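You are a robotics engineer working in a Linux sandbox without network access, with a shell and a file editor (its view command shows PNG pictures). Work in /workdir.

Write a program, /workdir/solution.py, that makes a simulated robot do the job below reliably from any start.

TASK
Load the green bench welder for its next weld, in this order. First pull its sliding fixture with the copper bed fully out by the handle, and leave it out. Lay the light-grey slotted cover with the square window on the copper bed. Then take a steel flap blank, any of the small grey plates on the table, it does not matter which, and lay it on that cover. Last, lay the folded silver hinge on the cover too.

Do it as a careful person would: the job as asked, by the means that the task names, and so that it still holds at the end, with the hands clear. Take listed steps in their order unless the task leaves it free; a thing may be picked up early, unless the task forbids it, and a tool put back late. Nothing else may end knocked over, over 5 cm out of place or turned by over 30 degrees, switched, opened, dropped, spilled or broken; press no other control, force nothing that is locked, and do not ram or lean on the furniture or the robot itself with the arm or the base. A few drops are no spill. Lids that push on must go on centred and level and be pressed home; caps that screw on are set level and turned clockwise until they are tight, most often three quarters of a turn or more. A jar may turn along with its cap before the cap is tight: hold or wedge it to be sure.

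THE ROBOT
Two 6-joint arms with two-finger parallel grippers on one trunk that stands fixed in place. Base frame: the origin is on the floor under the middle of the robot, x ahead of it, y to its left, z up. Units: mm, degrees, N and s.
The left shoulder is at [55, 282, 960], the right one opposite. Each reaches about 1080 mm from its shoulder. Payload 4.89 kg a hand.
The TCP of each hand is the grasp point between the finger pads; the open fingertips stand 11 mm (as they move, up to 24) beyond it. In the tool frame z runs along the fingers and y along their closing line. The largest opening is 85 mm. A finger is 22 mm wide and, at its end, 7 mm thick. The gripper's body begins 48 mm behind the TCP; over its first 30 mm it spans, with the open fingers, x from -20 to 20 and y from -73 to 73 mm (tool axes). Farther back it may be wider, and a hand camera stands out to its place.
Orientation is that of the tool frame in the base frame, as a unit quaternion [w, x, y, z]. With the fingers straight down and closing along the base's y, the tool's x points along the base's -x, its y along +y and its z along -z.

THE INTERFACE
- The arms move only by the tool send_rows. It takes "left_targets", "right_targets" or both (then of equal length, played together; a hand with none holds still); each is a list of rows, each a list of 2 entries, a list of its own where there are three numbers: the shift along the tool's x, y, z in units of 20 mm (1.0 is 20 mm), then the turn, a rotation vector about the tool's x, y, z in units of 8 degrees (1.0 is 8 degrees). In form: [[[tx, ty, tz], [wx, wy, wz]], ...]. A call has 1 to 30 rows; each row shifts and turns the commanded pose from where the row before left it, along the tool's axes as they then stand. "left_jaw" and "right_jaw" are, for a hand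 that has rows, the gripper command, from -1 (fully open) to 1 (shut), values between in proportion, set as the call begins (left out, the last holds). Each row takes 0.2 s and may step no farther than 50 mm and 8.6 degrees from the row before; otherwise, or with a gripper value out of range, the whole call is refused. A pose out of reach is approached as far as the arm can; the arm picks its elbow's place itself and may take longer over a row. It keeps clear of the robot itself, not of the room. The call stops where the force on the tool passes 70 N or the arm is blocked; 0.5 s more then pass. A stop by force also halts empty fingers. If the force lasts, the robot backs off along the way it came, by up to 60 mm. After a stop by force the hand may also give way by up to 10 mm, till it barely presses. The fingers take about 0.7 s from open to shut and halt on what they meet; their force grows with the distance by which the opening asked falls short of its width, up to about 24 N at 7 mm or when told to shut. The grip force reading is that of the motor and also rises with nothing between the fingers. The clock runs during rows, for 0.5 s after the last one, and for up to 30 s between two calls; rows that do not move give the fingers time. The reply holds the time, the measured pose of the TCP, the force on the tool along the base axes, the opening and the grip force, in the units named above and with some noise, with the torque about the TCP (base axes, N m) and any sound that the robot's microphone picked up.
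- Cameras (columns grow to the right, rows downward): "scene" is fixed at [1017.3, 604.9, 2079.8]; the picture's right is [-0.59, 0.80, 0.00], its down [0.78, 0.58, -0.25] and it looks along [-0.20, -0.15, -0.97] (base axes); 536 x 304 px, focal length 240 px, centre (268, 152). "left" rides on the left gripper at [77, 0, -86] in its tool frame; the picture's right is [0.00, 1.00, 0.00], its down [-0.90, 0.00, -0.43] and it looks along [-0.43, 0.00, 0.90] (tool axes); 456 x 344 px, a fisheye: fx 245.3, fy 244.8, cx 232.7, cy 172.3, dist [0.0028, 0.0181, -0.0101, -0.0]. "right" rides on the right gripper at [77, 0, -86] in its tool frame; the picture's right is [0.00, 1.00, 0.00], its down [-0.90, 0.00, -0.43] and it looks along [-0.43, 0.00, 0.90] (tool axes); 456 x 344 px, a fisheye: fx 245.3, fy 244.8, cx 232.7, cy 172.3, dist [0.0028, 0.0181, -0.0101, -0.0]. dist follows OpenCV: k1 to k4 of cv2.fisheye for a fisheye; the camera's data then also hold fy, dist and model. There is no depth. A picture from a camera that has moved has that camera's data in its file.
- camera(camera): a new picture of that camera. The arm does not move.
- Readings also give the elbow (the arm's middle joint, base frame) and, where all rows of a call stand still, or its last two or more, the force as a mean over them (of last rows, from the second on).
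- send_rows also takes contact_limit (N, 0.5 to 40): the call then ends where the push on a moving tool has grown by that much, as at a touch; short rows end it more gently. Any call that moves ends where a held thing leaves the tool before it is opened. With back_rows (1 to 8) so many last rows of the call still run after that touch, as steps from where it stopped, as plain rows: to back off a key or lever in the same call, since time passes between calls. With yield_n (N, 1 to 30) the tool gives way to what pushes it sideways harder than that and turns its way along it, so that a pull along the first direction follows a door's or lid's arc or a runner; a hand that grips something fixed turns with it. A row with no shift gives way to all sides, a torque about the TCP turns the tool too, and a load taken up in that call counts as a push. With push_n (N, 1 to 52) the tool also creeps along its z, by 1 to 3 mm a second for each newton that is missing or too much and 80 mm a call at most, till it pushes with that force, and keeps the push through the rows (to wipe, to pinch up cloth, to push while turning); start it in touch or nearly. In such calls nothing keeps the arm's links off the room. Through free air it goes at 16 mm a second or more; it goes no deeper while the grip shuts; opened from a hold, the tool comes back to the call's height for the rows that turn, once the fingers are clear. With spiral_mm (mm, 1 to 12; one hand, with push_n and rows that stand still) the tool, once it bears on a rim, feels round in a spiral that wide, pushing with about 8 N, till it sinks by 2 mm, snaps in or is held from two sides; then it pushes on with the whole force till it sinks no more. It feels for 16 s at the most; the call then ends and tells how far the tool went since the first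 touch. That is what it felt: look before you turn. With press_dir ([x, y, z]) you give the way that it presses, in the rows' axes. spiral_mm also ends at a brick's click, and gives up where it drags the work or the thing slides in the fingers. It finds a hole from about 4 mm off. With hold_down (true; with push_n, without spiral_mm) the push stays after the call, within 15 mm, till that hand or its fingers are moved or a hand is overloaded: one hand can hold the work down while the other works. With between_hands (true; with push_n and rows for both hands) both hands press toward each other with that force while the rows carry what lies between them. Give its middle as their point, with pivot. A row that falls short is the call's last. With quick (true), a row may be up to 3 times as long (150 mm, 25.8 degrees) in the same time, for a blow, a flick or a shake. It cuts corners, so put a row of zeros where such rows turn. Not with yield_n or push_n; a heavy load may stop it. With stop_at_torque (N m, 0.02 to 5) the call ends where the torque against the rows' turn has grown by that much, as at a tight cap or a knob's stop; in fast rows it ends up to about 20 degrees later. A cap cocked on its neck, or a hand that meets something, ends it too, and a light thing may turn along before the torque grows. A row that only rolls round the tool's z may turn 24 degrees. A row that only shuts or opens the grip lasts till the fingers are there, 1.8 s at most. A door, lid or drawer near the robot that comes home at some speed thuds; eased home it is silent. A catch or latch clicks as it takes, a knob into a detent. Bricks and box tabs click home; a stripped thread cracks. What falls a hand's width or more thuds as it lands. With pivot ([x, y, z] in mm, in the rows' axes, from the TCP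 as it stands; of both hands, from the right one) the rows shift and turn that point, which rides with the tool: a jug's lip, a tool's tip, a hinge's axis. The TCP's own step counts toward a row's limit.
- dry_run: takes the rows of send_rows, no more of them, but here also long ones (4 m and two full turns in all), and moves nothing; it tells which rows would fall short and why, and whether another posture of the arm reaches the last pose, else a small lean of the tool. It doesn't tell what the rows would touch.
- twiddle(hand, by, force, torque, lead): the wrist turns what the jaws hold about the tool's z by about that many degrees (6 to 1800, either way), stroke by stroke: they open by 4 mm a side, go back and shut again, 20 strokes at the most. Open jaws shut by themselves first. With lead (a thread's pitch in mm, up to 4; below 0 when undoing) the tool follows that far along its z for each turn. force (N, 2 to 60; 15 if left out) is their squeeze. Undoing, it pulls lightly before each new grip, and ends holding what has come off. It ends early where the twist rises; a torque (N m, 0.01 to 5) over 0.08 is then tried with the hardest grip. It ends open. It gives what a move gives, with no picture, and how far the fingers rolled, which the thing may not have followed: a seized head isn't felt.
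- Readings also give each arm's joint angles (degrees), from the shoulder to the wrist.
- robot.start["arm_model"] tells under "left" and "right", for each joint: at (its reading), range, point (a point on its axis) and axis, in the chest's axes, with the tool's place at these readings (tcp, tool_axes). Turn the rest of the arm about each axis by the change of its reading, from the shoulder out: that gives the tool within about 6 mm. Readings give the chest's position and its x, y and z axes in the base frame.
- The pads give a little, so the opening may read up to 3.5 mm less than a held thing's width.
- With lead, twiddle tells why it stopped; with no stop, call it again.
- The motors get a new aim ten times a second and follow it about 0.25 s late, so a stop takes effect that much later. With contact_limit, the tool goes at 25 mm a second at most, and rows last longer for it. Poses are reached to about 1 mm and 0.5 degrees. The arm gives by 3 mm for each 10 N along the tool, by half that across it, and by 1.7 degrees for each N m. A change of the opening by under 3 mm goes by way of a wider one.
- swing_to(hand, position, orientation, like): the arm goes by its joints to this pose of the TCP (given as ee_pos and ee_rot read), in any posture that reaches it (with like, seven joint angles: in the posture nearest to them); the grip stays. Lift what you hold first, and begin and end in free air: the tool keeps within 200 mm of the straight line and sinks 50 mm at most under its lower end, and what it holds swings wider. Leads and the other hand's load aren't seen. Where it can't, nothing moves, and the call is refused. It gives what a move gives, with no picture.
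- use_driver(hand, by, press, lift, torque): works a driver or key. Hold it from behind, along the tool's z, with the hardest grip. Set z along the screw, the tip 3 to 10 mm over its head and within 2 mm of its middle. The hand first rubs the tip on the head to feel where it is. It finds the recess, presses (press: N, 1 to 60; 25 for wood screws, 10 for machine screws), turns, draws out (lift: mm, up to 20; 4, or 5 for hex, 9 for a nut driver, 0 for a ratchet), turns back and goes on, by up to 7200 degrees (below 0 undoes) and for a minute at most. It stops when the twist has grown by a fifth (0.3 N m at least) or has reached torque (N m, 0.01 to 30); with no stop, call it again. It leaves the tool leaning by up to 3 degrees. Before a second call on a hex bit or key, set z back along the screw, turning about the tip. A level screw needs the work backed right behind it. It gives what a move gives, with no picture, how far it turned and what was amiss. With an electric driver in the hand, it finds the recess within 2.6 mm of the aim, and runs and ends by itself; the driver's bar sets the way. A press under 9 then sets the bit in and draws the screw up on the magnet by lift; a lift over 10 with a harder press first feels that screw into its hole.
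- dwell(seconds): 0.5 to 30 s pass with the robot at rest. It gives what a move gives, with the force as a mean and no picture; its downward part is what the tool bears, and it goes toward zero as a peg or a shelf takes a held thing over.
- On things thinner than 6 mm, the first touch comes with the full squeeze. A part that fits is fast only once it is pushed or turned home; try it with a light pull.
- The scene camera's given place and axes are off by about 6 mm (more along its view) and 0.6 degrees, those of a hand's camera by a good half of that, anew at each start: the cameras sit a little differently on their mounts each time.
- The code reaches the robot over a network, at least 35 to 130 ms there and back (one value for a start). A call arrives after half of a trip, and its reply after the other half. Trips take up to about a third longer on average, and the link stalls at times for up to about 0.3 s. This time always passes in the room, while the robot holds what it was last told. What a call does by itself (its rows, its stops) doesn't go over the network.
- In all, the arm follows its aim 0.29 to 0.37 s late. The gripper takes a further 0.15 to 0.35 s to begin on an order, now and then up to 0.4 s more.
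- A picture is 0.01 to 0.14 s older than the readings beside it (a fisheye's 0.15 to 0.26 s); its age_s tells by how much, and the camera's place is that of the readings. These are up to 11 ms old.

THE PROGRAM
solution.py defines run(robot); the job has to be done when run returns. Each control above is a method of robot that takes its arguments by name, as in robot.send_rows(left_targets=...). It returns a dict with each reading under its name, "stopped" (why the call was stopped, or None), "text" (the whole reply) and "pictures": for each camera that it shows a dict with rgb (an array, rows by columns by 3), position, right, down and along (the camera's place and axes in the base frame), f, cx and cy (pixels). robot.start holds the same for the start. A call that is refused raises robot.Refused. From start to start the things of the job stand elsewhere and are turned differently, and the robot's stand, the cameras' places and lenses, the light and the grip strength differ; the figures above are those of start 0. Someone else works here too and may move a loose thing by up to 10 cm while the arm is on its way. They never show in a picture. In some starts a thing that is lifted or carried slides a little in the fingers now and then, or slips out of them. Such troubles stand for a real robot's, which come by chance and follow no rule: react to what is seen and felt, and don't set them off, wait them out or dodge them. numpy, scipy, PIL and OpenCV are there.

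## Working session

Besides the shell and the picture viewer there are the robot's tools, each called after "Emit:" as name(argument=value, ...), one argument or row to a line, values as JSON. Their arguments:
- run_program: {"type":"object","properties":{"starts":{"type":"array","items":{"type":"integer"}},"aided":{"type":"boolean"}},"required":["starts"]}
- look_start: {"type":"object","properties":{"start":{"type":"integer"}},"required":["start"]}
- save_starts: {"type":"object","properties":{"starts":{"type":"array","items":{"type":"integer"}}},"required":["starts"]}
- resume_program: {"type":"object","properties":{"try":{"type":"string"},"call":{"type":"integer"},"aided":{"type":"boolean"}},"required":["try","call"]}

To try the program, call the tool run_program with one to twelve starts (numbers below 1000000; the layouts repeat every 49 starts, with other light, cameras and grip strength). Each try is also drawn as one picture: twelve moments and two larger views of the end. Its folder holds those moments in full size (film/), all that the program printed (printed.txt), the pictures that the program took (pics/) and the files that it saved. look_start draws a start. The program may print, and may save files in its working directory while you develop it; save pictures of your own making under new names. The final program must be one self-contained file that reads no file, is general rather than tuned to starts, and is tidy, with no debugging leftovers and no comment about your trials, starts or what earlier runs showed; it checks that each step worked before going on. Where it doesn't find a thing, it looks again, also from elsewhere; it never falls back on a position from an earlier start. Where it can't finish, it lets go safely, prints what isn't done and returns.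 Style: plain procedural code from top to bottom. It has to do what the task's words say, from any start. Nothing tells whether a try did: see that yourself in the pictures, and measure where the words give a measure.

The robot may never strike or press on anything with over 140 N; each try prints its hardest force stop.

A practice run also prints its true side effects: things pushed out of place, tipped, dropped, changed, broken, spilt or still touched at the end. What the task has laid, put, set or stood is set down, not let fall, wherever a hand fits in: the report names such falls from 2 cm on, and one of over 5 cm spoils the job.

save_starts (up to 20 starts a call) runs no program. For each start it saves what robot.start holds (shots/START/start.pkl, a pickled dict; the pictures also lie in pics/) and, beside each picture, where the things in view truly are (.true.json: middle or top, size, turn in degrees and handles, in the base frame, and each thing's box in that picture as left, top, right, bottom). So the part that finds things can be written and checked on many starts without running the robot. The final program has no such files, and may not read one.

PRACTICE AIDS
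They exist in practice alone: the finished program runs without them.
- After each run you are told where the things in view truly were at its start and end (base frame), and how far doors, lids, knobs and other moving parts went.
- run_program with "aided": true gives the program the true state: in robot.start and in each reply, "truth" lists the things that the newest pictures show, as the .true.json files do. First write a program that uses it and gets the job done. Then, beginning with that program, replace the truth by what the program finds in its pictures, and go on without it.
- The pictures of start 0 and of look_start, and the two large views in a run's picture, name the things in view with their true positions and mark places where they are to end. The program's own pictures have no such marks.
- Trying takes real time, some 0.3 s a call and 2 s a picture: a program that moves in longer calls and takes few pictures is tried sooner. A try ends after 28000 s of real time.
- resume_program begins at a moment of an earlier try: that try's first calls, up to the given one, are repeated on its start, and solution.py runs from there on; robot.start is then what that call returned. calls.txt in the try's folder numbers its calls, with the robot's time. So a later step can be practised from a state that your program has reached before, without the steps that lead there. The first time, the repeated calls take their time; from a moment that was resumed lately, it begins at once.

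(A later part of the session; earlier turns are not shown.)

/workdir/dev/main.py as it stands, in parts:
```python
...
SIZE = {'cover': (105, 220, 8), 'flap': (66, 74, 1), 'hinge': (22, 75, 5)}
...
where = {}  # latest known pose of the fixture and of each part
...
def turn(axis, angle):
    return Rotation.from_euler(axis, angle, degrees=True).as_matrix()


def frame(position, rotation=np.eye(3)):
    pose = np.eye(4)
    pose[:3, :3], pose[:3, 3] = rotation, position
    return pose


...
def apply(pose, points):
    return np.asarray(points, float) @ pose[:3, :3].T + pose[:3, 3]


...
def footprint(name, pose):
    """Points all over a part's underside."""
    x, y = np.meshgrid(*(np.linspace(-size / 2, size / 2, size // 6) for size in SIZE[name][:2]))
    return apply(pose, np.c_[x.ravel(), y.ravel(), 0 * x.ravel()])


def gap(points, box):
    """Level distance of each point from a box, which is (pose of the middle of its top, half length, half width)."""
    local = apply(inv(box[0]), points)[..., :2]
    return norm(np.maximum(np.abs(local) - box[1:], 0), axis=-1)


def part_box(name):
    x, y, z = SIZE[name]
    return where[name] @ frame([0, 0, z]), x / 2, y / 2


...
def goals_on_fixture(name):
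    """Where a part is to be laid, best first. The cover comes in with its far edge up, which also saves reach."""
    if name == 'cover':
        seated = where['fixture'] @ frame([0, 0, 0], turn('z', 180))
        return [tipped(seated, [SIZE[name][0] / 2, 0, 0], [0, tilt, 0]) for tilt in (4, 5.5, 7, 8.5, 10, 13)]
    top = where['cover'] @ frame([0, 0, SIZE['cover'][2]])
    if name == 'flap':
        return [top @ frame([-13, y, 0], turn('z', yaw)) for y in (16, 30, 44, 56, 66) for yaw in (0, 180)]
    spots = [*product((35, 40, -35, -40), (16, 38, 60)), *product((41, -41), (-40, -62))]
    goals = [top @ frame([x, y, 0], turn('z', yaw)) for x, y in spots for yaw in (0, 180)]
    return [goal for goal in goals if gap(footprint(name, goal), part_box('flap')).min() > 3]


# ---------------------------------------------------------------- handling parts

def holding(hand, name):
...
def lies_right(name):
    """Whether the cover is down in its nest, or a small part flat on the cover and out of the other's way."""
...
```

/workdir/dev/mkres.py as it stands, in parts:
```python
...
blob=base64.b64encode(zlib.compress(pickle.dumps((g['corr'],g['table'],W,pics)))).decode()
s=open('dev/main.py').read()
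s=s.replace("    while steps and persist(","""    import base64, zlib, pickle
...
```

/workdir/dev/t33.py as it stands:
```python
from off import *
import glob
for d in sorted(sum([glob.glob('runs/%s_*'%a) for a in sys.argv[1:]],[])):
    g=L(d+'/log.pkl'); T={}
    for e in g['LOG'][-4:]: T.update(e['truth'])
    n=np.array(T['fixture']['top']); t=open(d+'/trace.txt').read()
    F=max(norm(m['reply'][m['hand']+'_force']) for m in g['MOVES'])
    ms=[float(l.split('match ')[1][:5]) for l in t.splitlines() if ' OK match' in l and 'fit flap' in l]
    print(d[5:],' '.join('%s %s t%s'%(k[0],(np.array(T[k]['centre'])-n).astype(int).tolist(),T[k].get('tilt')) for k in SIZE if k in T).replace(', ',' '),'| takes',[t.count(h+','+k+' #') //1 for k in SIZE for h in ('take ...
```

Emit:
run_program(
  starts=[38,37,39,40,42,43,44,45,46,36],
  aided=true,
)

```text
start 38: the program ran to its end; ended at 339 s after 181 calls; force stops 0; side effects: none; picture: runs/030_start38/film.png
truly, at the start (base frame, mm): welding shuttle middle [1007.0, -90.0, 778.0], slid to 0.0 (shut 0.0, open 105.0); slotted vent cover middle [791.0, 52.0, 754.0], turned 151.0 degrees; welding nest top [1010.0, -90.0, 786.0], turned -90.0 degrees; steel flap blank middle [670.0, -270.0, 751.0], turned 0.0 degrees; butt hinge middle [650.0, 42.0, 753.0], turned 49.0 degrees; steel flap blank middle [952.0, 834.0, 755.0], turned -73.0 degrees; steel flap blank middle [1016.0, 869.0, 756.0], turned -64.0 degrees; steel flap blank middle [1115.0, 815.0, 758.0], turned -33.0 degrees; steel flap blank middle [1073.0, 707.0, 760.0], turned -71.0 degrees; steel flap blank middle [1091.0, 726.0, 761.0], turned -66.0 degrees; steel flap blank middle [1092.0, 641.0, 757.0], turned -112.0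 degrees; steel flap blank middle [1096.0, 647.0, 757.0], turned -106.0 degrees; steel flap blank middle [1104.0, 664.0, 759.0], turned -107.0 degrees; steel flap blank middle [1112.0, 680.0, 759.0], turned -90.0 degrees; steel flap blank middle [1123.0, 693.0, 758.0], turned -90.0 degrees; steel flap blank middle [1130.0, 708.0, 758.0], turned -109.0 degrees
truly, at the end (base frame, mm): welding shuttle middle [902.0, -90.0, 778.0], slid to 105.0 (shut 0.0, open 105.0); slotted vent cover middle [904.0, -92.0, 790.0], turned 180.0 degrees; welding nest top [905.0, -90.0, 786.0], turned -90.0 degrees; steel flap blank middle [917.0, -108.0, 795.0], turned 1.0 degrees; butt hinge middle [870.0, -109.0, 797.0], turned -1.0 degrees; steel flap blank middle [1115.0, 815.0, 758.0], turned -33.0 degrees; steel flap blank middle [1091.0, 726.0, 761.0], turned -66.0 degrees; steel flap blank middle [1096.0, 647.0, 757.0], turned -106.0 degrees; steel flap blank middle [1104.0, 664.0, 759.0], turned -107.0 degrees; steel flap blank middle [1112.0, 680.0, 759.0], turned -90.0 degrees; steel flap blank middle [1123.0, 693.0, 758.0], turned -90.0 degrees; steel flap blank middle [1130.0, 708.0, 758.0], turned -109.0 degrees; steel flap blank middle [1130.0, 722.0, 759.0], turned -109.0 degrees; steel flap blank middle [1141.0, 735.0, 759.0], turned -115.0 degrees; steel flap blank middle [1146.0, 741.0, 759.0], turned -112.0 degrees; steel flap blank middle [955.0, 644.0, 758.0], turned -44.0 degrees
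truly, parts that move: welding shuttle slides from 0 (shut) to 105 (open) mm: 0 at the start, 0 to 105 on the way, 105 at the end
MISPLACE 5 8 -15
Trying again: stopped in row 10 (right hand): the held thing left the tool; the commanded pose is now the measured one
The welder is loaded.
end 181 calls 338.9 s

start 37: the program ran to its end; ended at 338 s after 186 calls; force stops 0; side effects: none; picture: runs/030_start37/film.png
truly, at the start (base frame, mm): welding shuttle middle [1107.0, -40.0, 778.0], slid to 0.0 (shut 0.0, open 105.0); slotted vent cover middle [812.0, 300.0, 754.0], turned 118.0 degrees; welding nest top [1110.0, -40.0, 786.0], turned -90.0 degrees; steel flap blank middle [770.0, -220.0, 751.0], turned 0.0 degrees; butt hinge middle [750.0, 99.0, 753.0], turned 53.0 degrees; steel flap blank middle [1116.0, 919.0, 756.0], turned -64.0 degrees; steel flap blank middle [1215.0, 865.0, 758.0], turned -33.0 degrees; steel flap blank middle [1173.0, 757.0, 760.0], turned -71.0 degrees; steel flap blank middle [1191.0, 776.0, 761.0], turned -66.0 degrees; steel flap blank middle [1192.0, 691.0, 757.0], turned -112.0 degrees; steel flap blank middle [1196.0, 697.0, 757.0], turned -106.0 degrees; steel flap blank middle [1204.0, 714.0, 759.0], turned -107.0 degrees; steel flap blank middle [1212.0, 729.0, 759.0], turned -90.0 degrees; steel flap blank middle [1223.0, 743.0, 758.0], turned -90.0 degrees; steel flap blank middle [1230.0, 758.0, 758.0], turned -109.0 degrees; steel flap blank middle [1230.0, 772.0, 759.0], turned -109.0 degrees
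truly, at the end (base frame, mm): welding shuttle middle [1003.0, -40.0, 778.0], slid to 104.2 (shut 0.0, open 105.0); slotted vent cover middle [1006.0, -40.0, 790.0], turned -180.0 degrees; welding nest top [1006.0, -40.0, 786.0], turned -90.0 degrees; steel flap blank middle [1018.0, -58.0, 795.0], turned 0.0 degrees; steel flap blank middle [1215.0, 865.0, 758.0], turned -33.0 degrees; steel flap blank middle [1191.0, 776.0, 761.0], turned -66.0 degrees; steel flap blank middle [1192.0, 691.0, 757.0], turned -112.0 degrees; steel flap blank middle [1196.0, 697.0, 757.0], turned -106.0 degrees; steel flap blank middle [1204.0, 714.0, 759.0], turned -107.0 degrees; steel flap blank middle [1212.0, 729.0, 759.0], turned -90.0 degrees; steel flap blank middle [1223.0, 743.0, 758.0], turned -90.0 degrees; steel flap blank middle [1230.0, 758.0, 758.0], turned -109.0 degrees; steel flap blank middle [1230.0, 772.0, 759.0], turned -109.0 degrees; steel flap blank middle [1241.0, 785.0, 759.0], turned -115.0 degrees; steel flap blank middle [1246.0, 791.0, 759.0], turned -112.0 degrees; steel flap blank middle [1115.0, 717.0, 765.0], turned -43.0 degrees
truly, parts that move: welding shuttle slides from 0 (shut) to 105 (open) mm: 0 at the start, 0 to 105 on the way, 104.2 at the end
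MISPLACE 5 8 -15
The welder is loaded.
end 186 calls 338.2 s

start 39: the program ran to its end; ended at 318 s after 168 calls; force stops 0; side effects: none; picture: runs/030_start39/film.png
truly, at the start (base frame, mm): welding shuttle middle [1057.0, -40.0, 778.0], slid to 0.0 (shut 0.0, open 105.0); slotted vent cover middle [673.0, 421.0, 754.0], turned -49.0 degrees; welding nest top [1060.0, -40.0, 786.0], turned -90.0 degrees; steel flap blank middle [720.0, -220.0, 751.0], turned 0.0 degrees; butt hinge middle [682.0, 224.0, 753.0], turned 119.0 degrees; steel flap blank middle [1165.0, 865.0, 758.0], turned -33.0 degrees; steel flap blank middle [1123.0, 757.0, 760.0], turned -71.0 degrees; steel flap blank middle [1141.0, 776.0, 761.0], turned -66.0 degrees; steel flap blank middle [1142.0, 691.0, 757.0], turned -112.0 degrees; steel flap blank middle [1146.0, 697.0, 757.0], turned -106.0 degrees; steel flap blank middle [1154.0, 714.0, 759.0], turned -107.0 degrees; steel flap blank middle [1162.0, 730.0, 759.0], turned -90.0 degrees; steel flap blank middle [1173.0, 743.0, 758.0], turned -90.0 degrees; steel flap blank middle [1180.0, 758.0, 758.0], turned -109.0 degrees; steel flap blank middle [1180.0, 772.0, 759.0], turned -109.0 degrees; steel flap blank middle [1191.0, 785.0, 759.0], turned -115.0 degrees
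truly, at the end (base frame, mm): welding shuttle middle [952.0, -40.0, 778.0], slid to 105.0 (shut 0.0, open 105.0); slotted vent cover middle [954.0, -42.0, 790.0], turned 180.0 degrees; welding nest top [955.0, -40.0, 786.0], turned -90.0 degrees; steel flap blank middle [942.0, -64.0, 795.0], turned 0.0 degrees; butt hinge middle [992.0, -57.0, 797.0], turned 1.0 degrees; steel flap blank middle [1165.0, 865.0, 758.0], turned -33.0 degrees; steel flap blank middle [1123.0, 757.0, 760.0], turned -71.0 degrees; steel flap blank middle [1141.0, 776.0, 761.0], turned -66.0 degrees; steel flap blank middle [1146.0, 697.0, 757.0], turned -106.0 degrees; steel flap blank middle [1154.0, 714.0, 759.0], turned -107.0 degrees; steel flap blank middle [1162.0, 730.0, 759.0], turned -90.0 degrees; steel flap blank middle [1173.0, 743.0, 758.0], turned -90.0 degrees; steel flap blank middle [1180.0, 758.0, 758.0], turned -109.0 degrees; steel flap blank middle [1180.0, 772.0, 759.0], turned -109.0 degrees; steel flap blank middle [1191.0, 785.0, 759.0], turned -115.0 degrees; steel flap blank middle [1196.0, 791.0, 759.0], turned -112.0 degrees
truly, parts that move: welding shuttle slides from 0 (shut) to 105 (open) mm: 0 at the start, 0 to 105 on the way, 105 at the end
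MISPLACE 13 22 0
The welder is loaded.
end 168 calls 318.4 s

start 40: the program ran to its end; ended at 291 s after 153 calls; force stops 0; side effects: none; picture: runs/030_start40/film.png
truly, at the start (base frame, mm): welding shuttle middle [1107.0, -40.0, 778.0], slid to 0.0 (shut 0.0, open 105.0); slotted vent cover middle [889.0, 357.0, 754.0], turned 56.0 degrees; welding nest top [1110.0, -40.0, 786.0], turned -90.0 degrees; steel flap blank middle [770.0, -220.0, 751.0], turned 0.0 degrees; butt hinge middle [652.0, 100.0, 753.0], turned 9.0 degrees; steel flap blank middle [1215.0, 865.0, 758.0], turned -33.0 degrees; steel flap blank middle [1173.0, 757.0, 760.0], turned -71.0 degrees; steel flap blank middle [1191.0, 776.0, 761.0], turned -66.0 degrees; steel flap blank middle [1192.0, 691.0, 757.0], turned -112.0 degrees; steel flap blank middle [1196.0, 697.0, 757.0], turned -106.0 degrees; steel flap blank middle [1204.0, 714.0, 759.0], turned -107.0 degrees; steel flap blank middle [1212.0, 729.0, 759.0], turned -90.0 degrees; steel flap blank middle [1223.0, 743.0, 758.0], turned -90.0 degrees; steel flap blank middle [1230.0, 758.0, 758.0], turned -109.0 degrees; steel flap blank middle [1230.0, 772.0, 759.0], turned -109.0 degrees; steel flap blank middle [1241.0, 785.0, 759.0], turned -115.0 degrees
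truly, at the end (base frame, mm): welding shuttle middle [1002.0, -40.0, 778.0], slid to 105.0 (shut 0.0, open 105.0); slotted vent cover middle [1004.0, -42.0, 790.0], turned 180.0 degrees; welding nest top [1005.0, -40.0, 786.0], turned -90.0 degrees; steel flap blank middle [1001.0, -94.0, 795.0], turned -7.0 degrees; butt hinge middle [962.0, -2.0, 797.0], turned 0.0 degrees; steel flap blank middle [1215.0, 865.0, 758.0], turned -33.0 degrees; steel flap blank middle [1191.0, 776.0, 761.0], turned -66.0 degrees; steel flap blank middle [1192.0, 691.0, 757.0], turned -112.0 degrees; steel flap blank middle [1196.0, 697.0, 757.0], turned -106.0 degrees; steel flap blank middle [1204.0, 714.0, 759.0], turned -107.0 degrees; steel flap blank middle [1212.0, 729.0, 759.0], turned -90.0 degrees; steel flap blank middle [1223.0, 743.0, 758.0], turned -90.0 degrees; steel flap blank middle [1230.0, 758.0, 758.0], turned -109.0 degrees; steel flap blank middle [1230.0, 772.0, 759.0], turned -109.0 degrees; steel flap blank middle [1246.0, 791.0, 759.0], turned -112.0 degrees; steel flap blank middle [1115.0, 717.0, 765.0], turned -43.0 degrees
truly, parts that move: welding shuttle slides from 0 (shut) to 105 (open) mm: 0 at the start, 0 to 105 on the way, 105 at the end
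MISPLACE 3 52 -8
The welder is loaded.
end 153 calls 290.7 s

start 42: the program ran to its end; ended at 324 s after 181 calls; force stops 0; side effects: none; picture: runs/030_start42/film.png
truly, at the start (base frame, mm): welding shuttle middle [1007.0, -40.0, 778.0], slid to 0.0 (shut 0.0, open 105.0); slotted vent cover middle [772.0, 41.0, 754.0], turned 175.0 degrees; welding nest top [1010.0, -40.0, 786.0], turned -90.0 degrees; steel flap blank middle [670.0, -220.0, 751.0], turned 0.0 degrees; butt hinge middle [581.0, 107.0, 753.0], turned 147.0 degrees; steel flap blank middle [952.0, 884.0, 755.0], turned -73.0 degrees; steel flap blank middle [985.0, 903.0, 755.0], turned -57.0 degrees; steel flap blank middle [1016.0, 919.0, 756.0], turned -64.0 degrees; steel flap blank middle [1115.0, 865.0, 758.0], turned -33.0 degrees; steel flap blank middle [1073.0, 757.0, 760.0], turned -71.0 degrees; steel flap blank middle [1091.0, 776.0, 761.0], turned -66.0 degrees; steel flap blank middle [1092.0, 691.0, 757.0], turned -112.0 degrees; steel flap blank middle [1096.0, 697.0, 757.0], turned -106.0 degrees; steel flap blank middle [1104.0, 714.0, 759.0], turned -107.0 degrees; steel flap blank middle [1112.0, 730.0, 759.0], turned -90.0 degrees; steel flap blank middle [1123.0, 743.0, 758.0], turned -90.0 degrees
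truly, at the end (base frame, mm): welding shuttle middle [903.0, -40.0, 778.0], slid to 104.7 (shut 0.0, open 105.0); slotted vent cover middle [904.0, -39.0, 790.0], turned 180.0 degrees; welding nest top [905.0, -40.0, 786.0], turned -90.0 degrees; steel flap blank middle [916.0, -57.0, 795.0], turned 1.0 degrees; butt hinge middle [865.0, -59.0, 797.0], turned 0.0 degrees; steel flap blank middle [1115.0, 865.0, 758.0], turned -33.0 degrees; steel flap blank middle [1073.0, 757.0, 760.0], turned -71.0 degrees; steel flap blank middle [1091.0, 776.0, 761.0], turned -66.0 degrees; steel flap blank middle [1092.0, 691.0, 757.0], turned -112.0 degrees; steel flap blank middle [1096.0, 697.0, 757.0], turned -106.0 degrees; steel flap blank middle [1104.0, 714.0, 759.0], turned -107.0 degrees; steel flap blank middle [1112.0, 730.0, 759.0], turned -90.0 degrees; steel flap blank middle [1123.0, 743.0, 758.0], turned -90.0 degrees; steel flap blank middle [1130.0, 758.0, 758.0], turned -109.0 degrees; steel flap blank middle [1130.0, 772.0, 759.0], turned -109.0 degrees; steel flap blank middle [1141.0, 785.0, 759.0], turned -115.0 degrees
truly, parts that move: welding shuttle slides from 0 (shut) to 105 (open) mm: 0 at the start, 0 to 105 on the way, 104.7 at the end
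MISPLACE 2 2 0
The welder is loaded.
end 181 calls 324.3 s

start 43: the program ran to its end; ended at 348 s after 176 calls; force stops 0; side effects: none; picture: runs/030_start43/film.png
truly, at the start (base frame, mm): welding shuttle middle [1107.0, 10.0, 778.0], slid to 0.0 (shut 0.0, open 105.0); slotted vent cover middle [806.0, 345.0, 754.0], turned -18.0 degrees; welding nest top [1110.0, 10.0, 786.0], turned -90.0 degrees; steel flap blank middle [770.0, -170.0, 751.0], turned 0.0 degrees; butt hinge middle [698.0, 159.0, 753.0], turned -25.0 degrees; steel flap blank middle [1052.0, 934.0, 755.0], turned -73.0 degrees; steel flap blank middle [1116.0, 969.0, 756.0], turned -64.0 degrees; steel flap blank middle [1215.0, 915.0, 758.0], turned -33.0 degrees; steel flap blank middle [1192.0, 826.0, 761.0], turned -66.0 degrees; steel flap blank middle [1196.0, 747.0, 757.0], turned -106.0 degrees; steel flap blank middle [1204.0, 764.0, 759.0], turned -107.0 degrees; steel flap blank middle [1212.0, 779.0, 759.0], turned -90.0 degrees; steel flap blank middle [1223.0, 793.0, 758.0], turned -90.0 degrees; steel flap blank middle [1230.0, 808.0, 758.0], turned -109.0 degrees; steel flap blank middle [1230.0, 822.0, 759.0], turned -109.0 degrees; steel flap blank middle [1246.0, 841.0, 759.0], turned -112.0 degrees
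truly, at the end (base frame, mm): welding shuttle middle [1003.0, 10.0, 778.0], slid to 104.6 (shut 0.0, open 105.0); slotted vent cover middle [1005.0, 11.0, 790.0], turned -180.0 degrees; welding nest top [1005.0, 10.0, 786.0], turned -90.0 degrees; steel flap blank middle [1019.0, -22.0, 795.0], turned 1.0 degrees; butt hinge middle [969.0, -9.0, 797.0], turned 0.0 degrees; steel flap blank middle [1215.0, 915.0, 758.0], turned -33.0 degrees; steel flap blank middle [1192.0, 826.0, 761.0], turned -66.0 degrees; steel flap blank middle [1192.0, 741.0, 757.0], turned -112.0 degrees; steel flap blank middle [1196.0, 747.0, 757.0], turned -106.0 degrees; steel flap blank middle [1204.0, 764.0, 759.0], turned -107.0 degrees; steel flap blank middle [1212.0, 779.0, 759.0], turned -90.0 degrees; steel flap blank middle [1223.0, 793.0, 758.0], turned -90.0 degrees; steel flap blank middle [1230.0, 808.0, 758.0], turned -109.0 degrees; steel flap blank middle [1230.0, 822.0, 759.0], turned -109.0 degrees; steel flap blank middle [1241.0, 835.0, 759.0], turned -115.0 degrees; steel flap blank middle [1246.0, 841.0, 759.0], turned -112.0 degrees
truly, parts that move: welding shuttle slides from 0 (shut) to 105 (open) mm: 0 at the start, 0 to 105 on the way, 104.6 at the end
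MISPLACE 0 6 12
The welder is loaded.
end 176 calls 347.7 s

start 44: the program ran to its end; ended at 309 s after 162 calls; force stops 0; side effects: none; picture: runs/030_start44/film.png
truly, at the start (base frame, mm): welding shuttle middle [1107.0, 10.0, 778.0], slid to 0.0 (shut 0.0, open 105.0); slotted vent cover middle [723.0, 497.0, 754.0], turned 4.0 degrees; welding nest top [1110.0, 10.0, 786.0], turned -90.0 degrees; steel flap blank middle [770.0, -170.0, 751.0], turned 0.0 degrees; butt hinge middle [783.0, -17.0, 753.0], turned -73.0 degrees; steel flap blank middle [1215.0, 915.0, 758.0], turned -33.0 degrees; steel flap blank middle [1173.0, 807.0, 760.0], turned -71.0 degrees; steel flap blank middle [1191.0, 826.0, 761.0], turned -66.0 degrees; steel flap blank middle [1192.0, 741.0, 757.0], turned -112.0 degrees; steel flap blank middle [1196.0, 747.0, 757.0], turned -106.0 degrees; steel flap blank middle [1204.0, 764.0, 759.0], turned -107.0 degrees; steel flap blank middle [1212.0, 780.0, 759.0], turned -90.0 degrees; steel flap blank middle [1223.0, 793.0, 758.0], turned -90.0 degrees; steel flap blank middle [1230.0, 808.0, 758.0], turned -109.0 degrees; steel flap blank middle [1230.0, 822.0, 759.0], turned -109.0 degrees; steel flap blank middle [1241.0, 835.0, 759.0], turned -115.0 degrees
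truly, at the end (base frame, mm): welding shuttle middle [1002.0, 10.0, 778.0], slid to 105.0 (shut 0.0, open 105.0); slotted vent cover middle [1005.0, 9.0, 790.0], turned -180.0 degrees; welding nest top [1005.0, 10.0, 786.0], turned -90.0 degrees; steel flap blank middle [1005.0, -16.0, 795.0], turned 1.0 degrees; butt hinge middle [965.0, 70.0, 797.0], turned 1.0 degrees; steel flap blank middle [1116.0, 969.0, 756.0], turned -64.0 degrees; steel flap blank middle [1215.0, 915.0, 758.0], turned -33.0 degrees; steel flap blank middle [1128.0, 789.0, 758.0], turned -80.0 degrees; steel flap blank middle [1141.0, 793.0, 759.0], turned -82.0 degrees; steel flap blank middle [1173.0, 807.0, 760.0], turned -71.0 degrees; steel flap blank middle [1191.0, 826.0, 761.0], turned -66.0 degrees; steel flap blank middle [1192.0, 741.0, 757.0], turned -112.0 degrees; steel flap blank middle [1196.0, 747.0, 757.0], turned -106.0 degrees; steel flap blank middle [1204.0, 764.0, 759.0], turned -107.0 degrees; steel flap blank middle [1212.0, 780.0, 759.0], turned -90.0 degrees; steel flap blank middle [1223.0, 793.0, 758.0], turned -90.0 degrees
truly, parts that move: welding shuttle slides from 0 (shut) to 105 (open) mm: 0 at the start, 0 to 105 on the way, 105 at the end
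MISPLACE 1 24 0
The welder is loaded.
end 162 calls 309.2 s

start 45: the program ran to its end; ended at 313 s after 163 calls; force stops 0; side effects: none; picture: runs/030_start45/film.png
truly, at the start (base frame, mm): welding shuttle middle [1057.0, -90.0, 778.0], slid to 0.0 (shut 0.0, open 105.0); slotted vent cover middle [807.0, 412.0, 754.0], turned -123.0 degrees; welding nest top [1060.0, -90.0, 786.0], turned -90.0 degrees; steel flap blank middle [720.0, -270.0, 751.0], turned 0.0 degrees; butt hinge middle [640.0, 92.0, 753.0], turned 156.0 degrees; steel flap blank middle [1165.0, 815.0, 758.0], turned -33.0 degrees; steel flap blank middle [1123.0, 707.0, 760.0], turned -71.0 degrees; steel flap blank middle [1141.0, 726.0, 761.0], turned -66.0 degrees; steel flap blank middle [1142.0, 641.0, 757.0], turned -112.0 degrees; steel flap blank middle [1146.0, 647.0, 757.0], turned -106.0 degrees; steel flap blank middle [1154.0, 664.0, 759.0], turned -107.0 degrees; steel flap blank middle [1162.0, 680.0, 759.0], turned -90.0 degrees; steel flap blank middle [1173.0, 693.0, 758.0], turned -90.0 degrees; steel flap blank middle [1180.0, 708.0, 758.0], turned -109.0 degrees; steel flap blank middle [1180.0, 722.0, 759.0], turned -109.0 degrees; steel flap blank middle [1191.0, 735.0, 759.0], turned -115.0 degrees
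truly, at the end (base frame, mm): welding shuttle middle [952.0, -90.0, 778.0], slid to 105.0 (shut 0.0, open 105.0); slotted vent cover middle [954.0, -92.0, 790.0], turned -180.0 degrees; welding nest top [955.0, -90.0, 786.0], turned -90.0 degrees; steel flap blank middle [941.0, -114.0, 795.0], turned 1.0 degrees; steel flap blank middle [1165.0, 815.0, 758.0], turned -33.0 degrees; steel flap blank middle [1123.0, 707.0, 760.0], turned -71.0 degrees; steel flap blank middle [1141.0, 726.0, 761.0], turned -66.0 degrees; steel flap blank middle [1142.0, 641.0, 757.0], turned -112.0 degrees; steel flap blank middle [1146.0, 647.0, 757.0], turned -106.0 degrees; steel flap blank middle [1154.0, 664.0, 759.0], turned -107.0 degrees; steel flap blank middle [1162.0, 680.0, 759.0], turned -90.0 degrees; steel flap blank middle [1173.0, 693.0, 758.0], turned -90.0 degrees; steel flap blank middle [1180.0, 708.0, 758.0], turned -109.0 degrees; steel flap blank middle [1180.0, 722.0, 759.0], turned -109.0 degrees; steel flap blank middle [1191.0, 735.0, 759.0], turned -115.0 degrees; steel flap blank middle [1196.0, 741.0, 759.0], turned -112.0 degrees
truly, parts that move: welding shuttle slides from 0 (shut) to 105 (open) mm: 0 at the start, 0 to 105 on the way, 105 at the end
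MISPLACE 13 22 0
The welder is loaded.
end 163 calls 312.8 s

start 46: the program ran to its end; ended at 524 s after 229 calls; force stops 0; side effects: none; picture: runs/030_start46/film.png
truly, at the start (base frame, mm): welding shuttle middle [1057.0, -40.0, 778.0], slid to 0.0 (shut 0.0, open 105.0); slotted vent cover middle [690.0, 390.0, 754.0], turned 126.0 degrees; welding nest top [1060.0, -40.0, 786.0], turned -90.0 degrees; steel flap blank middle [720.0, -220.0, 751.0], turned 0.0 degrees; butt hinge middle [712.0, 18.0, 753.0], turned 88.0 degrees; steel flap blank middle [1002.0, 884.0, 755.0], turned -73.0 degrees; steel flap blank middle [1035.0, 903.0, 755.0], turned -57.0 degrees; steel flap blank middle [1066.0, 919.0, 756.0], turned -64.0 degrees; steel flap blank middle [1148.0, 861.0, 758.0], turned -19.0 degrees; steel flap blank middle [1165.0, 865.0, 758.0], turned -33.0 degrees; steel flap blank middle [1123.0, 757.0, 760.0], turned -71.0 degrees; steel flap blank middle [1141.0, 776.0, 761.0], turned -66.0 degrees; steel flap blank middle [1142.0, 691.0, 757.0], turned -112.0 degrees; steel flap blank middle [1146.0, 697.0, 757.0], turned -106.0 degrees; steel flap blank middle [1154.0, 714.0, 759.0], turned -107.0 degrees; steel flap blank middle [1162.0, 730.0, 759.0], turned -90.0 degrees
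truly, at the end (base frame, mm): welding shuttle middle [952.0, -40.0, 778.0], slid to 104.8 (shut 0.0, open 105.0); slotted vent cover middle [954.0, -41.0, 790.0], turned 180.0 degrees; welding nest top [955.0, -40.0, 786.0], turned -90.0 degrees; steel flap blank middle [968.0, -58.0, 795.0], turned -1.0 degrees; steel flap blank middle [1148.0, 861.0, 758.0], turned -19.0 degrees; steel flap blank middle [1165.0, 865.0, 758.0], turned -33.0 degrees; steel flap blank middle [1123.0, 757.0, 760.0], turned -71.0 degrees; steel flap blank middle [1141.0, 776.0, 761.0], turned -66.0 degrees; steel flap blank middle [1142.0, 691.0, 757.0], turned -112.0 degrees; steel flap blank middle [1146.0, 697.0, 757.0], turned -106.0 degrees; steel flap blank middle [1154.0, 714.0, 759.0], turned -107.0 degrees; steel flap blank middle [1162.0, 730.0, 759.0], turned -90.0 degrees; steel flap blank middle [1173.0, 743.0, 758.0], turned -90.0 degrees; steel flap blank middle [1180.0, 758.0, 758.0], turned -109.0 degrees; steel flap blank middle [1180.0, 772.0, 759.0], turned -109.0 degrees; steel flap blank middle [1191.0, 785.0, 759.0], turned -115.0 degrees
truly, parts that move: welding shuttle slides from 0 (shut) to 105 (open) mm: 0 at the start, 0 to 105 on the way, 104.8 at the end
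MISPLACE 3 52 -8
Trying again: stopped in row 13 (right hand): the held thing left the tool; the commanded pose is now the measured one
The welder is loaded.
end 229 calls 524.2 s

start 36: the program ran to its end; ended at 348 s after 183 calls; force stops 0; side effects: none; picture: runs/030_start36/film.png
truly, at the start (base frame, mm): welding shuttle middle [1057.0, 10.0, 778.0], slid to 0.0 (shut 0.0, open 105.0); slotted vent cover middle [809.0, 317.0, 754.0], turned 35.0 degrees; welding nest top [1060.0, 10.0, 786.0], turned -90.0 degrees; steel flap blank middle [720.0, -170.0, 751.0], turned 0.0 degrees; butt hinge middle [755.0, -31.0, 753.0], turned -82.0 degrees; steel flap blank middle [1002.0, 934.0, 755.0], turned -73.0 degrees; steel flap blank middle [1035.0, 953.0, 755.0], turned -57.0 degrees; steel flap blank middle [1066.0, 969.0, 756.0], turned -64.0 degrees; steel flap blank middle [1165.0, 915.0, 758.0], turned -33.0 degrees; steel flap blank middle [1123.0, 807.0, 760.0], turned -71.0 degrees; steel flap blank middle [1142.0, 826.0, 761.0], turned -66.0 degrees; steel flap blank middle [1142.0, 741.0, 757.0], turned -112.0 degrees; steel flap blank middle [1146.0, 747.0, 757.0], turned -106.0 degrees; steel flap blank middle [1154.0, 764.0, 759.0], turned -107.0 degrees; steel flap blank middle [1162.0, 780.0, 759.0], turned -90.0 degrees; steel flap blank middle [1173.0, 793.0, 758.0], turned -90.0 degrees
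truly, at the end (base frame, mm): welding shuttle middle [953.0, 10.0, 778.0], slid to 104.5 (shut 0.0, open 105.0); slotted vent cover middle [955.0, 11.0, 790.0], turned -180.0 degrees; welding nest top [956.0, 10.0, 786.0], turned -90.0 degrees; steel flap blank middle [967.0, -8.0, 795.0], turned 0.0 degrees; butt hinge middle [917.0, -8.0, 797.0], turned 0.0 degrees; steel flap blank middle [1165.0, 915.0, 758.0], turned -33.0 degrees; steel flap blank middle [1142.0, 826.0, 761.0], turned -66.0 degrees; steel flap blank middle [1146.0, 747.0, 757.0], turned -106.0 degrees; steel flap blank middle [1154.0, 764.0, 759.0], turned -107.0 degrees; steel flap blank middle [1162.0, 780.0, 759.0], turned -90.0 degrees; steel flap blank middle [1173.0, 793.0, 758.0], turned -90.0 degrees; steel flap blank middle [1180.0, 808.0, 758.0], turned -109.0 degrees; steel flap blank middle [1180.0, 822.0, 759.0], turned -109.0 degrees; steel flap blank middle [1191.0, 835.0, 759.0], turned -115.0 degrees; steel flap blank middle [1196.0, 841.0, 759.0], turned -112.0 degrees; steel flap blank middle [1005.0, 744.0, 758.0], turned -44.0 degrees
truly, parts that move: welding shuttle slides from 0 (shut) to 105 (open) mm: 0 at the start, 0 to 105 on the way, 104.5 at the end
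MISPLACE 2 2 0
The welder is loaded.
end 183 calls 347.8 s
```

```bash
cd /workdir && python3 dev/t33.py 030; sed -n '/MISPLACE/,$p' runs/030_start46/trace.txt | cut -c1-190 | head -90
```

```text
030_start36 c [-1 1 4] t0 f [11 -18 9] t0 h [-39 -18 11] t0 | takes [1, 2, 1] L 1 pulls 1 NO 0 Fmax 13 flapmin 0.42
030_start37 c [0 0 4] t0 f [12 -18 9] t0 h [-37 -18 11] t0 | takes [1, 2, 1] L 1 pulls 1 NO 0 Fmax 13 flapmin 0.39
030_start38 c [-1 -2 4] t0 f [12 -18 9] t0 h [-35 -19 11] t0 | takes [2, 2, 1] L 0 pulls 1 NO 0 Fmax 15 flapmin 0.44
030_start39 c [-1 -2 4] t0 f [-13 -24 9] t0 h [37 -17 11] t0 | takes [1, 1, 1] L 1 pulls 1 NO 0 Fmax 13 flapmin 0.43
030_start40 c [-1 -2 4] t0 f [-4 -54 9] t0 h [-43 38 11] t0 | takes [1, 1, 1] L 1 pulls 1 NO 0 Fmax 13 flapmin 0.21
030_start42 c [-1 1 4] t0 f [11 -17 9] t0 h [-40 -19 11] t0 | takes [2, 2, 1] L 0 pulls 1 NO 0 Fmax 15 flapmin 0.45
030_start43 c [0 1 4] t0 f [14 -32 9] t0 h [-36 -19 11] t0 | takes [1, 2, 1] L 1 pulls 1 NO 0 Fmax 13 flapmin 0.36
030_start44 c [0 -1 4] t0 f [0 -26 9] t0 h [-40 60 11] t0 | takes [1, 1, 1] L 1 pulls 1 NO 0 Fmax 14 flapmin 0.49
030_start45 c [-1 -2 4] t0 f [-14 -24 9] t0 h [37 -17 11] t0 | takes [1, 1, 1] L 1 pulls 1 NO 0 Fmax 13 flapmin 0.45
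030_start46 c [-1 -1 4] t0 f [13 -18 9] t0 h [-34 -18 11] t0 | takes [1, 2, 1] L 1 pulls 1 NO 0 Fmax 14 flapmin 0.24
MISPLACE 3 52 -8
> take:right,flap #112 t=218
  fit flap #114 [ 719.51 -220.04  749.54] yaw -179.76 tilt [-0.  0.] OK match 0.70 TRUE [720.0, -220.0, 751.0] 0.0 0
  fit flap #116 [ 719.1  -220.08  749.54] yaw -179.78 tilt [-0.  0.] OK match 0.71 TRUE [720.0, -220.0, 751.0] 0.0 0
   #120 right stop: TOUCH p [723.4, -220.0, 766.3] F [0.0, -0.3, -0.1] w 80.5 g 0.1
   #122 right stop: None p [722.7, -218.8, 768.6] F [-3.5, 2.5, 13.2] w 73.7 g 7.7
  fit flap #124 [ 719.94 -220.07  762.95] yaw -179.46 tilt [ 0.03 -0.14] OK match 0.57 TRUE [720.0, -220.0, 764.0] 0.0 0
> carry:right,flap #124 t=236
   #125 right stop: stopped in row 13 (right hand): the held thing left the tool; the commanded pose is now the measured one p [898.8, -117.7, 818.6] F [-0.2, 0.4, 0.4] w 70.4 g 0.0
Trying again: stopped in row 13 (right hand): the held thing left the tool; the commanded pose is now the measured one
   #127 right stop: None p [898.8, -118.7, 828.6] F [0.3, -0.1, -1.0] w 82.2 g 0.1
> load:flap #128 t=244
> seek:flap #128 t=244
> spot_at_fixture:flap #128 t=244
> view_fixture: #128 t=244
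  fit fixture #132 [955.02 -40.61 785.82] yaw 0.14 tilt [-0.08  0.02] OK match 0.88 TRUE [955.0, -40.0, 786.0] -90.0 
  fit flap #136 [ 845.99 -161.74  752.1 ] yaw 117.58 tilt [0.97 0.67] OK match 0.24 TRUE [843.0, -160.0, 767.0] -61.0 20
  plan flap ['right'] None
> set_aside:flap #136 t=257
  plan flap ['right', 'left'] None
> drag:flap #136 t=257
   #138 right stop: TOUCH p [824.0, -174.1, 783.3] F [-1.0, 0.4, 0.9] w 0.0 g 33.5
> load:flap #140 t=285
> seek:flap #140 t=285
> spot_at_fixture:flap #140 t=285
> view_fixture: #140 t=285
  fit fixture #144 [955.07 -40.62 785.77] yaw 0.15 tilt [-0.31  0.  ] OK match 0.88 TRUE [955.0, -40.0, 786.0] -90.0 
  fit flap #148 [ 843.1  -159.81  766.76] yaw 123.18 tilt [ -0.21 -27.54] OK match 0.63 TRUE [843.0, -160.0, 767.0] -57.0 27
  plan flap ['right'] None
> set_aside:flap #148 t=299
  plan flap ['right', 'left'] None
> drag:flap #148 t=299
   #150 right stop: TOUCH p [857.7, -179.2, 796.2] F [0.1, -0.4, 2.1] w 0.1 g 34.1
> load:flap #152 t=329
> seek:flap #152 t=329
> spot_at_fixture:flap #152 t=329
> view_fixture: #152 t=329
  fit fixture #156 [955.22 -39.6  785.8 ] yaw 0.06 tilt [-0.11 -0.2 ] OK match 0.87 TRUE [955.0, -40.0, 786.0] -90.0 
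  fit flap #160 [ 864.93 -195.32  766.34] yaw 115.74 tilt [ -0.16 -27.4 ] OK match 0.67 TRUE [864.0, -196.0, 767.0] -65.0 27
  plan flap ['right'] None
> set_aside:flap #160 t=343
  plan flap ['right', 'left'] None
> drag:flap #160 t=343
   #162 right stop: TOUCH p [856.7, -174.9, 796.7] F [-1.5, -0.6, 1.3] w 0.0 g 35.5
> load:flap #164 t=372
> seek:flap #164 t=372
> spot_at_fixture:flap #164 t=372
> view_fixture: #164 t=372
  fit fixture #168 [955.36 -40.34 786.08] yaw 0.13 tilt [-0.19 -0.02] OK match 0.87 TRUE [955.0, -40.0, 786.0] -90.0 
  fit flap #172 [ 844.59 -171.67  749.87] yaw 107.44 tilt [-0.25 -0.14] OK match 0.60 TRUE [844.0, -172.0, 751.0] -73.0 0
  plan flap ['right'] None
> set_aside:flap #172 t=385
  plan flap ['right', 'left'] None
> drag:flap #172 t=385
   #174 right stop: TOUCH p [820.7, -180.0, 777.1] F [0.2, 1.0, 1.0] w 0.3 g 33.7
> load:flap #176 t=413
> seek:flap #176 t=413
> spot_at_fixture:flap #176 t=413
> view_fixture: #176 t=413
  fit fixture #180 [955.29 -40.47 785.74] yaw 0.13 tilt [-0.23  0.02] OK match 0.88 TRUE [955.0, -40.0, 786.0] -90.0 
  fit flap #184 [ 819.7  -190.07  749.76] yaw -72.64 tilt [0.38 0.34] OK match 0.68 TRUE [820.0, -190.0, 751.0] -73.0 0
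  plan flap ['right'] ('right', 'grip', array([ 3.55,  0.  , 18.42]), array([ 0.42,  0.  , -0.91]), 'goal', '[966.85 -57.26 793.62] yaw 0.30 tilt [0. 0.]')
> take:right,flap #184 t=426
  fit flap #186 [ 819.87 -190.05  749.76] yaw -72.52 tilt [0.39 0.34] OK match 0.70 TRUE [820.0, -190.0, 751.0] -73.0 0
  fit flap #188 [ 819.63 -189.3   749.75] yaw -72.35 tilt [0.39 0.34] OK match 0.70 TRUE [820.0, -190.0, 751.0] -73.0 0
   #191 right stop: TOUCH p [821.2, -192.5, 766.3] F [-0.9, -0.1, 1.2] w 80.0 g 0.0
   #193 right stop: None p [820.3, -191.1, 768.5] F [-1.8, 0.0, 12.0] w 73.6 g 10.6
  fit flap #195 [ 819.88 -190.81  763.7 ] yaw -72.13 tilt [0.04 0.34] OK match 0.57 TRUE [820.0, -191.0, 764.0] -73.0 0
> carry:right,flap #195 t=461
> line_up:right,flap #196 t=467
  fit flap #197 [967.68 -57.53 799.44] yaw -0.01 tilt [-0.06  0.02] OK match 0.46 TRUE [968.0, -58.0, 800.0] -1.0 0
   #198 right stop: TOUCH p [969.8, -57.8, 812.6] F [-0.5, -0.3, 0.7] w 73.4 g 8.0
   #199 right stop: None p [969.8, -57.8, 812.6] F [-0.2, 0.2, 0.2] w 82.5 g 0.0
> view_fixture: #200 t=473
  fit fixture #204 [955.43 -40.63 785.68] yaw 0.19 tilt [-0.03  0.08] OK match 0.87 TRUE [955.0, -40.0, 786.0] -90.0 
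  fit flap #204 [968.32 -58.08 793.56] yaw -1.01 tilt [0. 0.] OK match 0.46 TRUE [968.0, -58.0, 795.0] -1.0 0
> load:hinge #204 t=478
  plan hinge ['right'] ('right', 'grip', array([ 3.75,  0.  , 17.98]), array([ 0.42,  0.  , -0.91]), 'goal', '[919.01 -57.7  793.56] yaw 0.35 tilt [0. 0.]')
> take:right,hinge #204 t=478
  fit hinge #206 [711.54  17.84 749.54] yaw 88.43 tilt [-0. -0.] OK match 0.87 TRUE [712.0, 18.0, 753.0] 88.0 0
  fit hinge #208 [711.56  18.45 749.54] yaw 87.78 tilt [-0. -0.] OK match 0.78 TRUE [712.0, 18.0, 753.0] 88.0 0
   #210 right stop: TOUCH p [712.1, 22.1, 765.2] F [-0.9, 0.1, 3.1] w 82.6 g 1.1
   #212 right stop: None p [712.4, 21.5, 768.0] F [-0.2, -2.9, 8.4] w 75.0 g 16.7
  fit hinge #214 [711.64  17.04 763.54] yaw 87.97 tilt [ 0.37 -0.04] OK match 0.74 TRUE [712.0, 19.0, 765.0] 88.0 0
> carry:right,hinge #214 t=492
> line_up:right,hinge #215 t=499
  fit hinge #216 [918.69 -58.18 800.59] yaw 1.11 tilt [-1.62 -0.02] OK match 0.63 TRUE [921.0, -58.0, 802.0] 1.0 0
   #217 right stop: TOUCH p [925.5, -57.9, 812.3] F [0.2, -0.2, 1.3] w 75.0 g 16.2
   #218 right stop: None p [925.5, -57.9, 812.3] F [-0.2, 1.1, -0.1] w 85.2 g 0.1
> view_fixture: #219 t=504
```

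```bash
cd /workdir && python3 - <<'E'
s=open('dev/main.py').read()
a=s.index("    top = where['cover'] @ frame([0, 0, SIZE['cover'][2]])\n    if name == 'flap':\n        return [top")
b=s.index("# ---------------------------------------------------------------- handling parts")
s=s[:a]+"""    if name == 'flap':
        other, spots = 'hinge', [(-13, y) for y in (16, 30, 44, 56, 66)]
    else:
        other, spots = 'flap', [*product((35, 40, -35, -40), (16, 38, 60)), *product((41, -41), (-40, -62))]
    goals = [part_box('cover')[0] @ frame([x, y, 0], turn('z', yaw)) for x, y in spots for yaw in (0, 180)]
    return [goal for goal in goals if gap(footprint(name, goal), part_box(other)).min() > 3]


"""+s[b:]
s=s.replace("""    top = where['cover'] @ frame([0, 0, SIZE['cover'][2]])
    return lies_right('cover') and (np.abs(apply(inv(top), points)).max(0) < [55, 112, 3]).all()""","""    return lies_right('cover') and (np.abs(apply(inv(part_box('cover')[0]), points)).max(0) < [55, 112, 3]).all()""")
open('dev/main.py','w').write(s)
E
diff dev/main_v4.py dev/main.py; python3 dev/t41.py | head -2 | cut -c1-330; python3 dev/t27.py 150 | cut -c1-200; cp dev/main.py solution.py; awk 'length>120' solution.py | wc -l; python3 -m pyflakes solution.py 2>&1 | head -3
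```

```text
748d747
<     top = where['cover'] @ frame([0, 0, SIZE['cover'][2]])
750,753c749,753
<         return [top @ frame([-13, y, 0], turn('z', yaw)) for y in (16, 30, 44, 56, 66) for yaw in (0, 180)]
<     spots = [(x, y, 0) for x in (35, 40, -35, -40) for y in (16, 38, 60)] + [(41, -40, 0), (0, -94, 90), (0, 94, 90)]
<     goals = [top @ frame([x, y, 0], turn('z', yaw + flip)) for x, y, yaw in spots for flip in (0, 180)]
<     return [goal for goal in goals if gap(footprint(name, goal), part_box('flap')).min() > 3]
---
>         other, spots = 'hinge', [(-13, y) for y in (16, 30, 44, 56, 66)]
>     else:
>         other, spots = 'flap', [*product((35, 40, -35, -40), (16, 38, 60)), *product((41, -41), (-40, -62))]
>     goals = [part_box('cover')[0] @ frame([x, y, 0], turn('z', yaw)) for x, y in spots for yaw in (0, 180)]
>     return [goal for goal in goals if gap(footprint(name, goal), part_box(other)).min() > 3]
973a974,979
> def room_for_hinge():
>     """Whether the hinge lies on the cover already, or the flap blank leaves a place where the hand can lay it."""
>     return lies_right('hinge') or any(workable('right', 'hinge', goal @ grip, OPENING['hinge'])
>                                       for goal in goals_on_fixture('hinge') for grip in grips('hinge', True))
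> 
> 
975c981
<     """Whether the cover is down in its nest, or a small part flat on the cover and clear of the other."""
---
>     """Whether the cover is down in its nest, or a small part flat on the cover and out of the other's way."""
981,982c987,989
<     top = where['cover'] @ frame([0, 0, SIZE['cover'][2]])
<     return lies_right('cover') and (np.abs(apply(inv(top), points)).max(0) < [55, 112, 3]).all()
---
>     if name == 'flap' and not room_for_hinge():
>         return False
>     return lies_right('cover') and (np.abs(apply(inv(part_box('cover')[0]), points)).max(0) < [55, 112, 3]).all()
[('[ 41 -40]', 76), ('[35 38]', 72), ('[35 16]', 54), ('[35 60]', 50), ('[ 41 -62]', 39), ('[40 16]', 36), ('relaid [35 16]', 19), ('[-35  60]', 14), ('[40 60]', 8), ('[-35  16]', 8), ('relaid [35 38]', 7), ('[-40  60]', 5), ('[-40  38]', 4), ('aside', 4), ('[-41 -62]', 3), ('[-40  16]', 1)]
[('[ 41 -40]', 113), ('[35 38]', 67), ('[35 60]', 56), ('[ 41 -62]', 47), ('[35 16]', 42), ('[40 60]', 18), ('[-35  60]', 9), ('relaid [35 16]', 8), ('[-35  16]', 8), ('drag', 7), ('[-41 -62]', 6), ('[40 16]', 5), ('relaid [35 38]', 4), ('[-40  60]', 4), ('[-40  38]', 2), ('[-41 -40]', 2), ('aside', 1), ('[-40  16]', 1)]
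known fail 0 of 35 [('| cL cR fR hR', 22), ('| cR fR hR', 6), ('| cR cR fR hR', 3), ('hR | cL cR fR hR', 2), ('cL | cR fR hR', 1), ('hR | cR fR hR', 1)]
random fail 0 of 150 [('| cL cR fR hR', 81), ('| cR fR hR', 29), ('hR | cL cR fR hR', 12), ('hR | cR fR hR', 8), ('| cR cR fR hR', 6), ('cL | cR fR hR', 5), ('| cL cR fR hL hR', 5), ('cR | cR fR hR', 
moved fail 0 of 150 [('| cL cR fR hR', 86), ('| cR fR hR', 27), ('hR | cL cR fR hR', 19), ('cL | cR fR hR', 5), ('| cL cR fR hL hR', 4), ('hR | cR fR hR', 4), ('hL | cL cR fR hR', 3), ('cL hR | cR fR 
0
python3.13: No module named pyflakes
```

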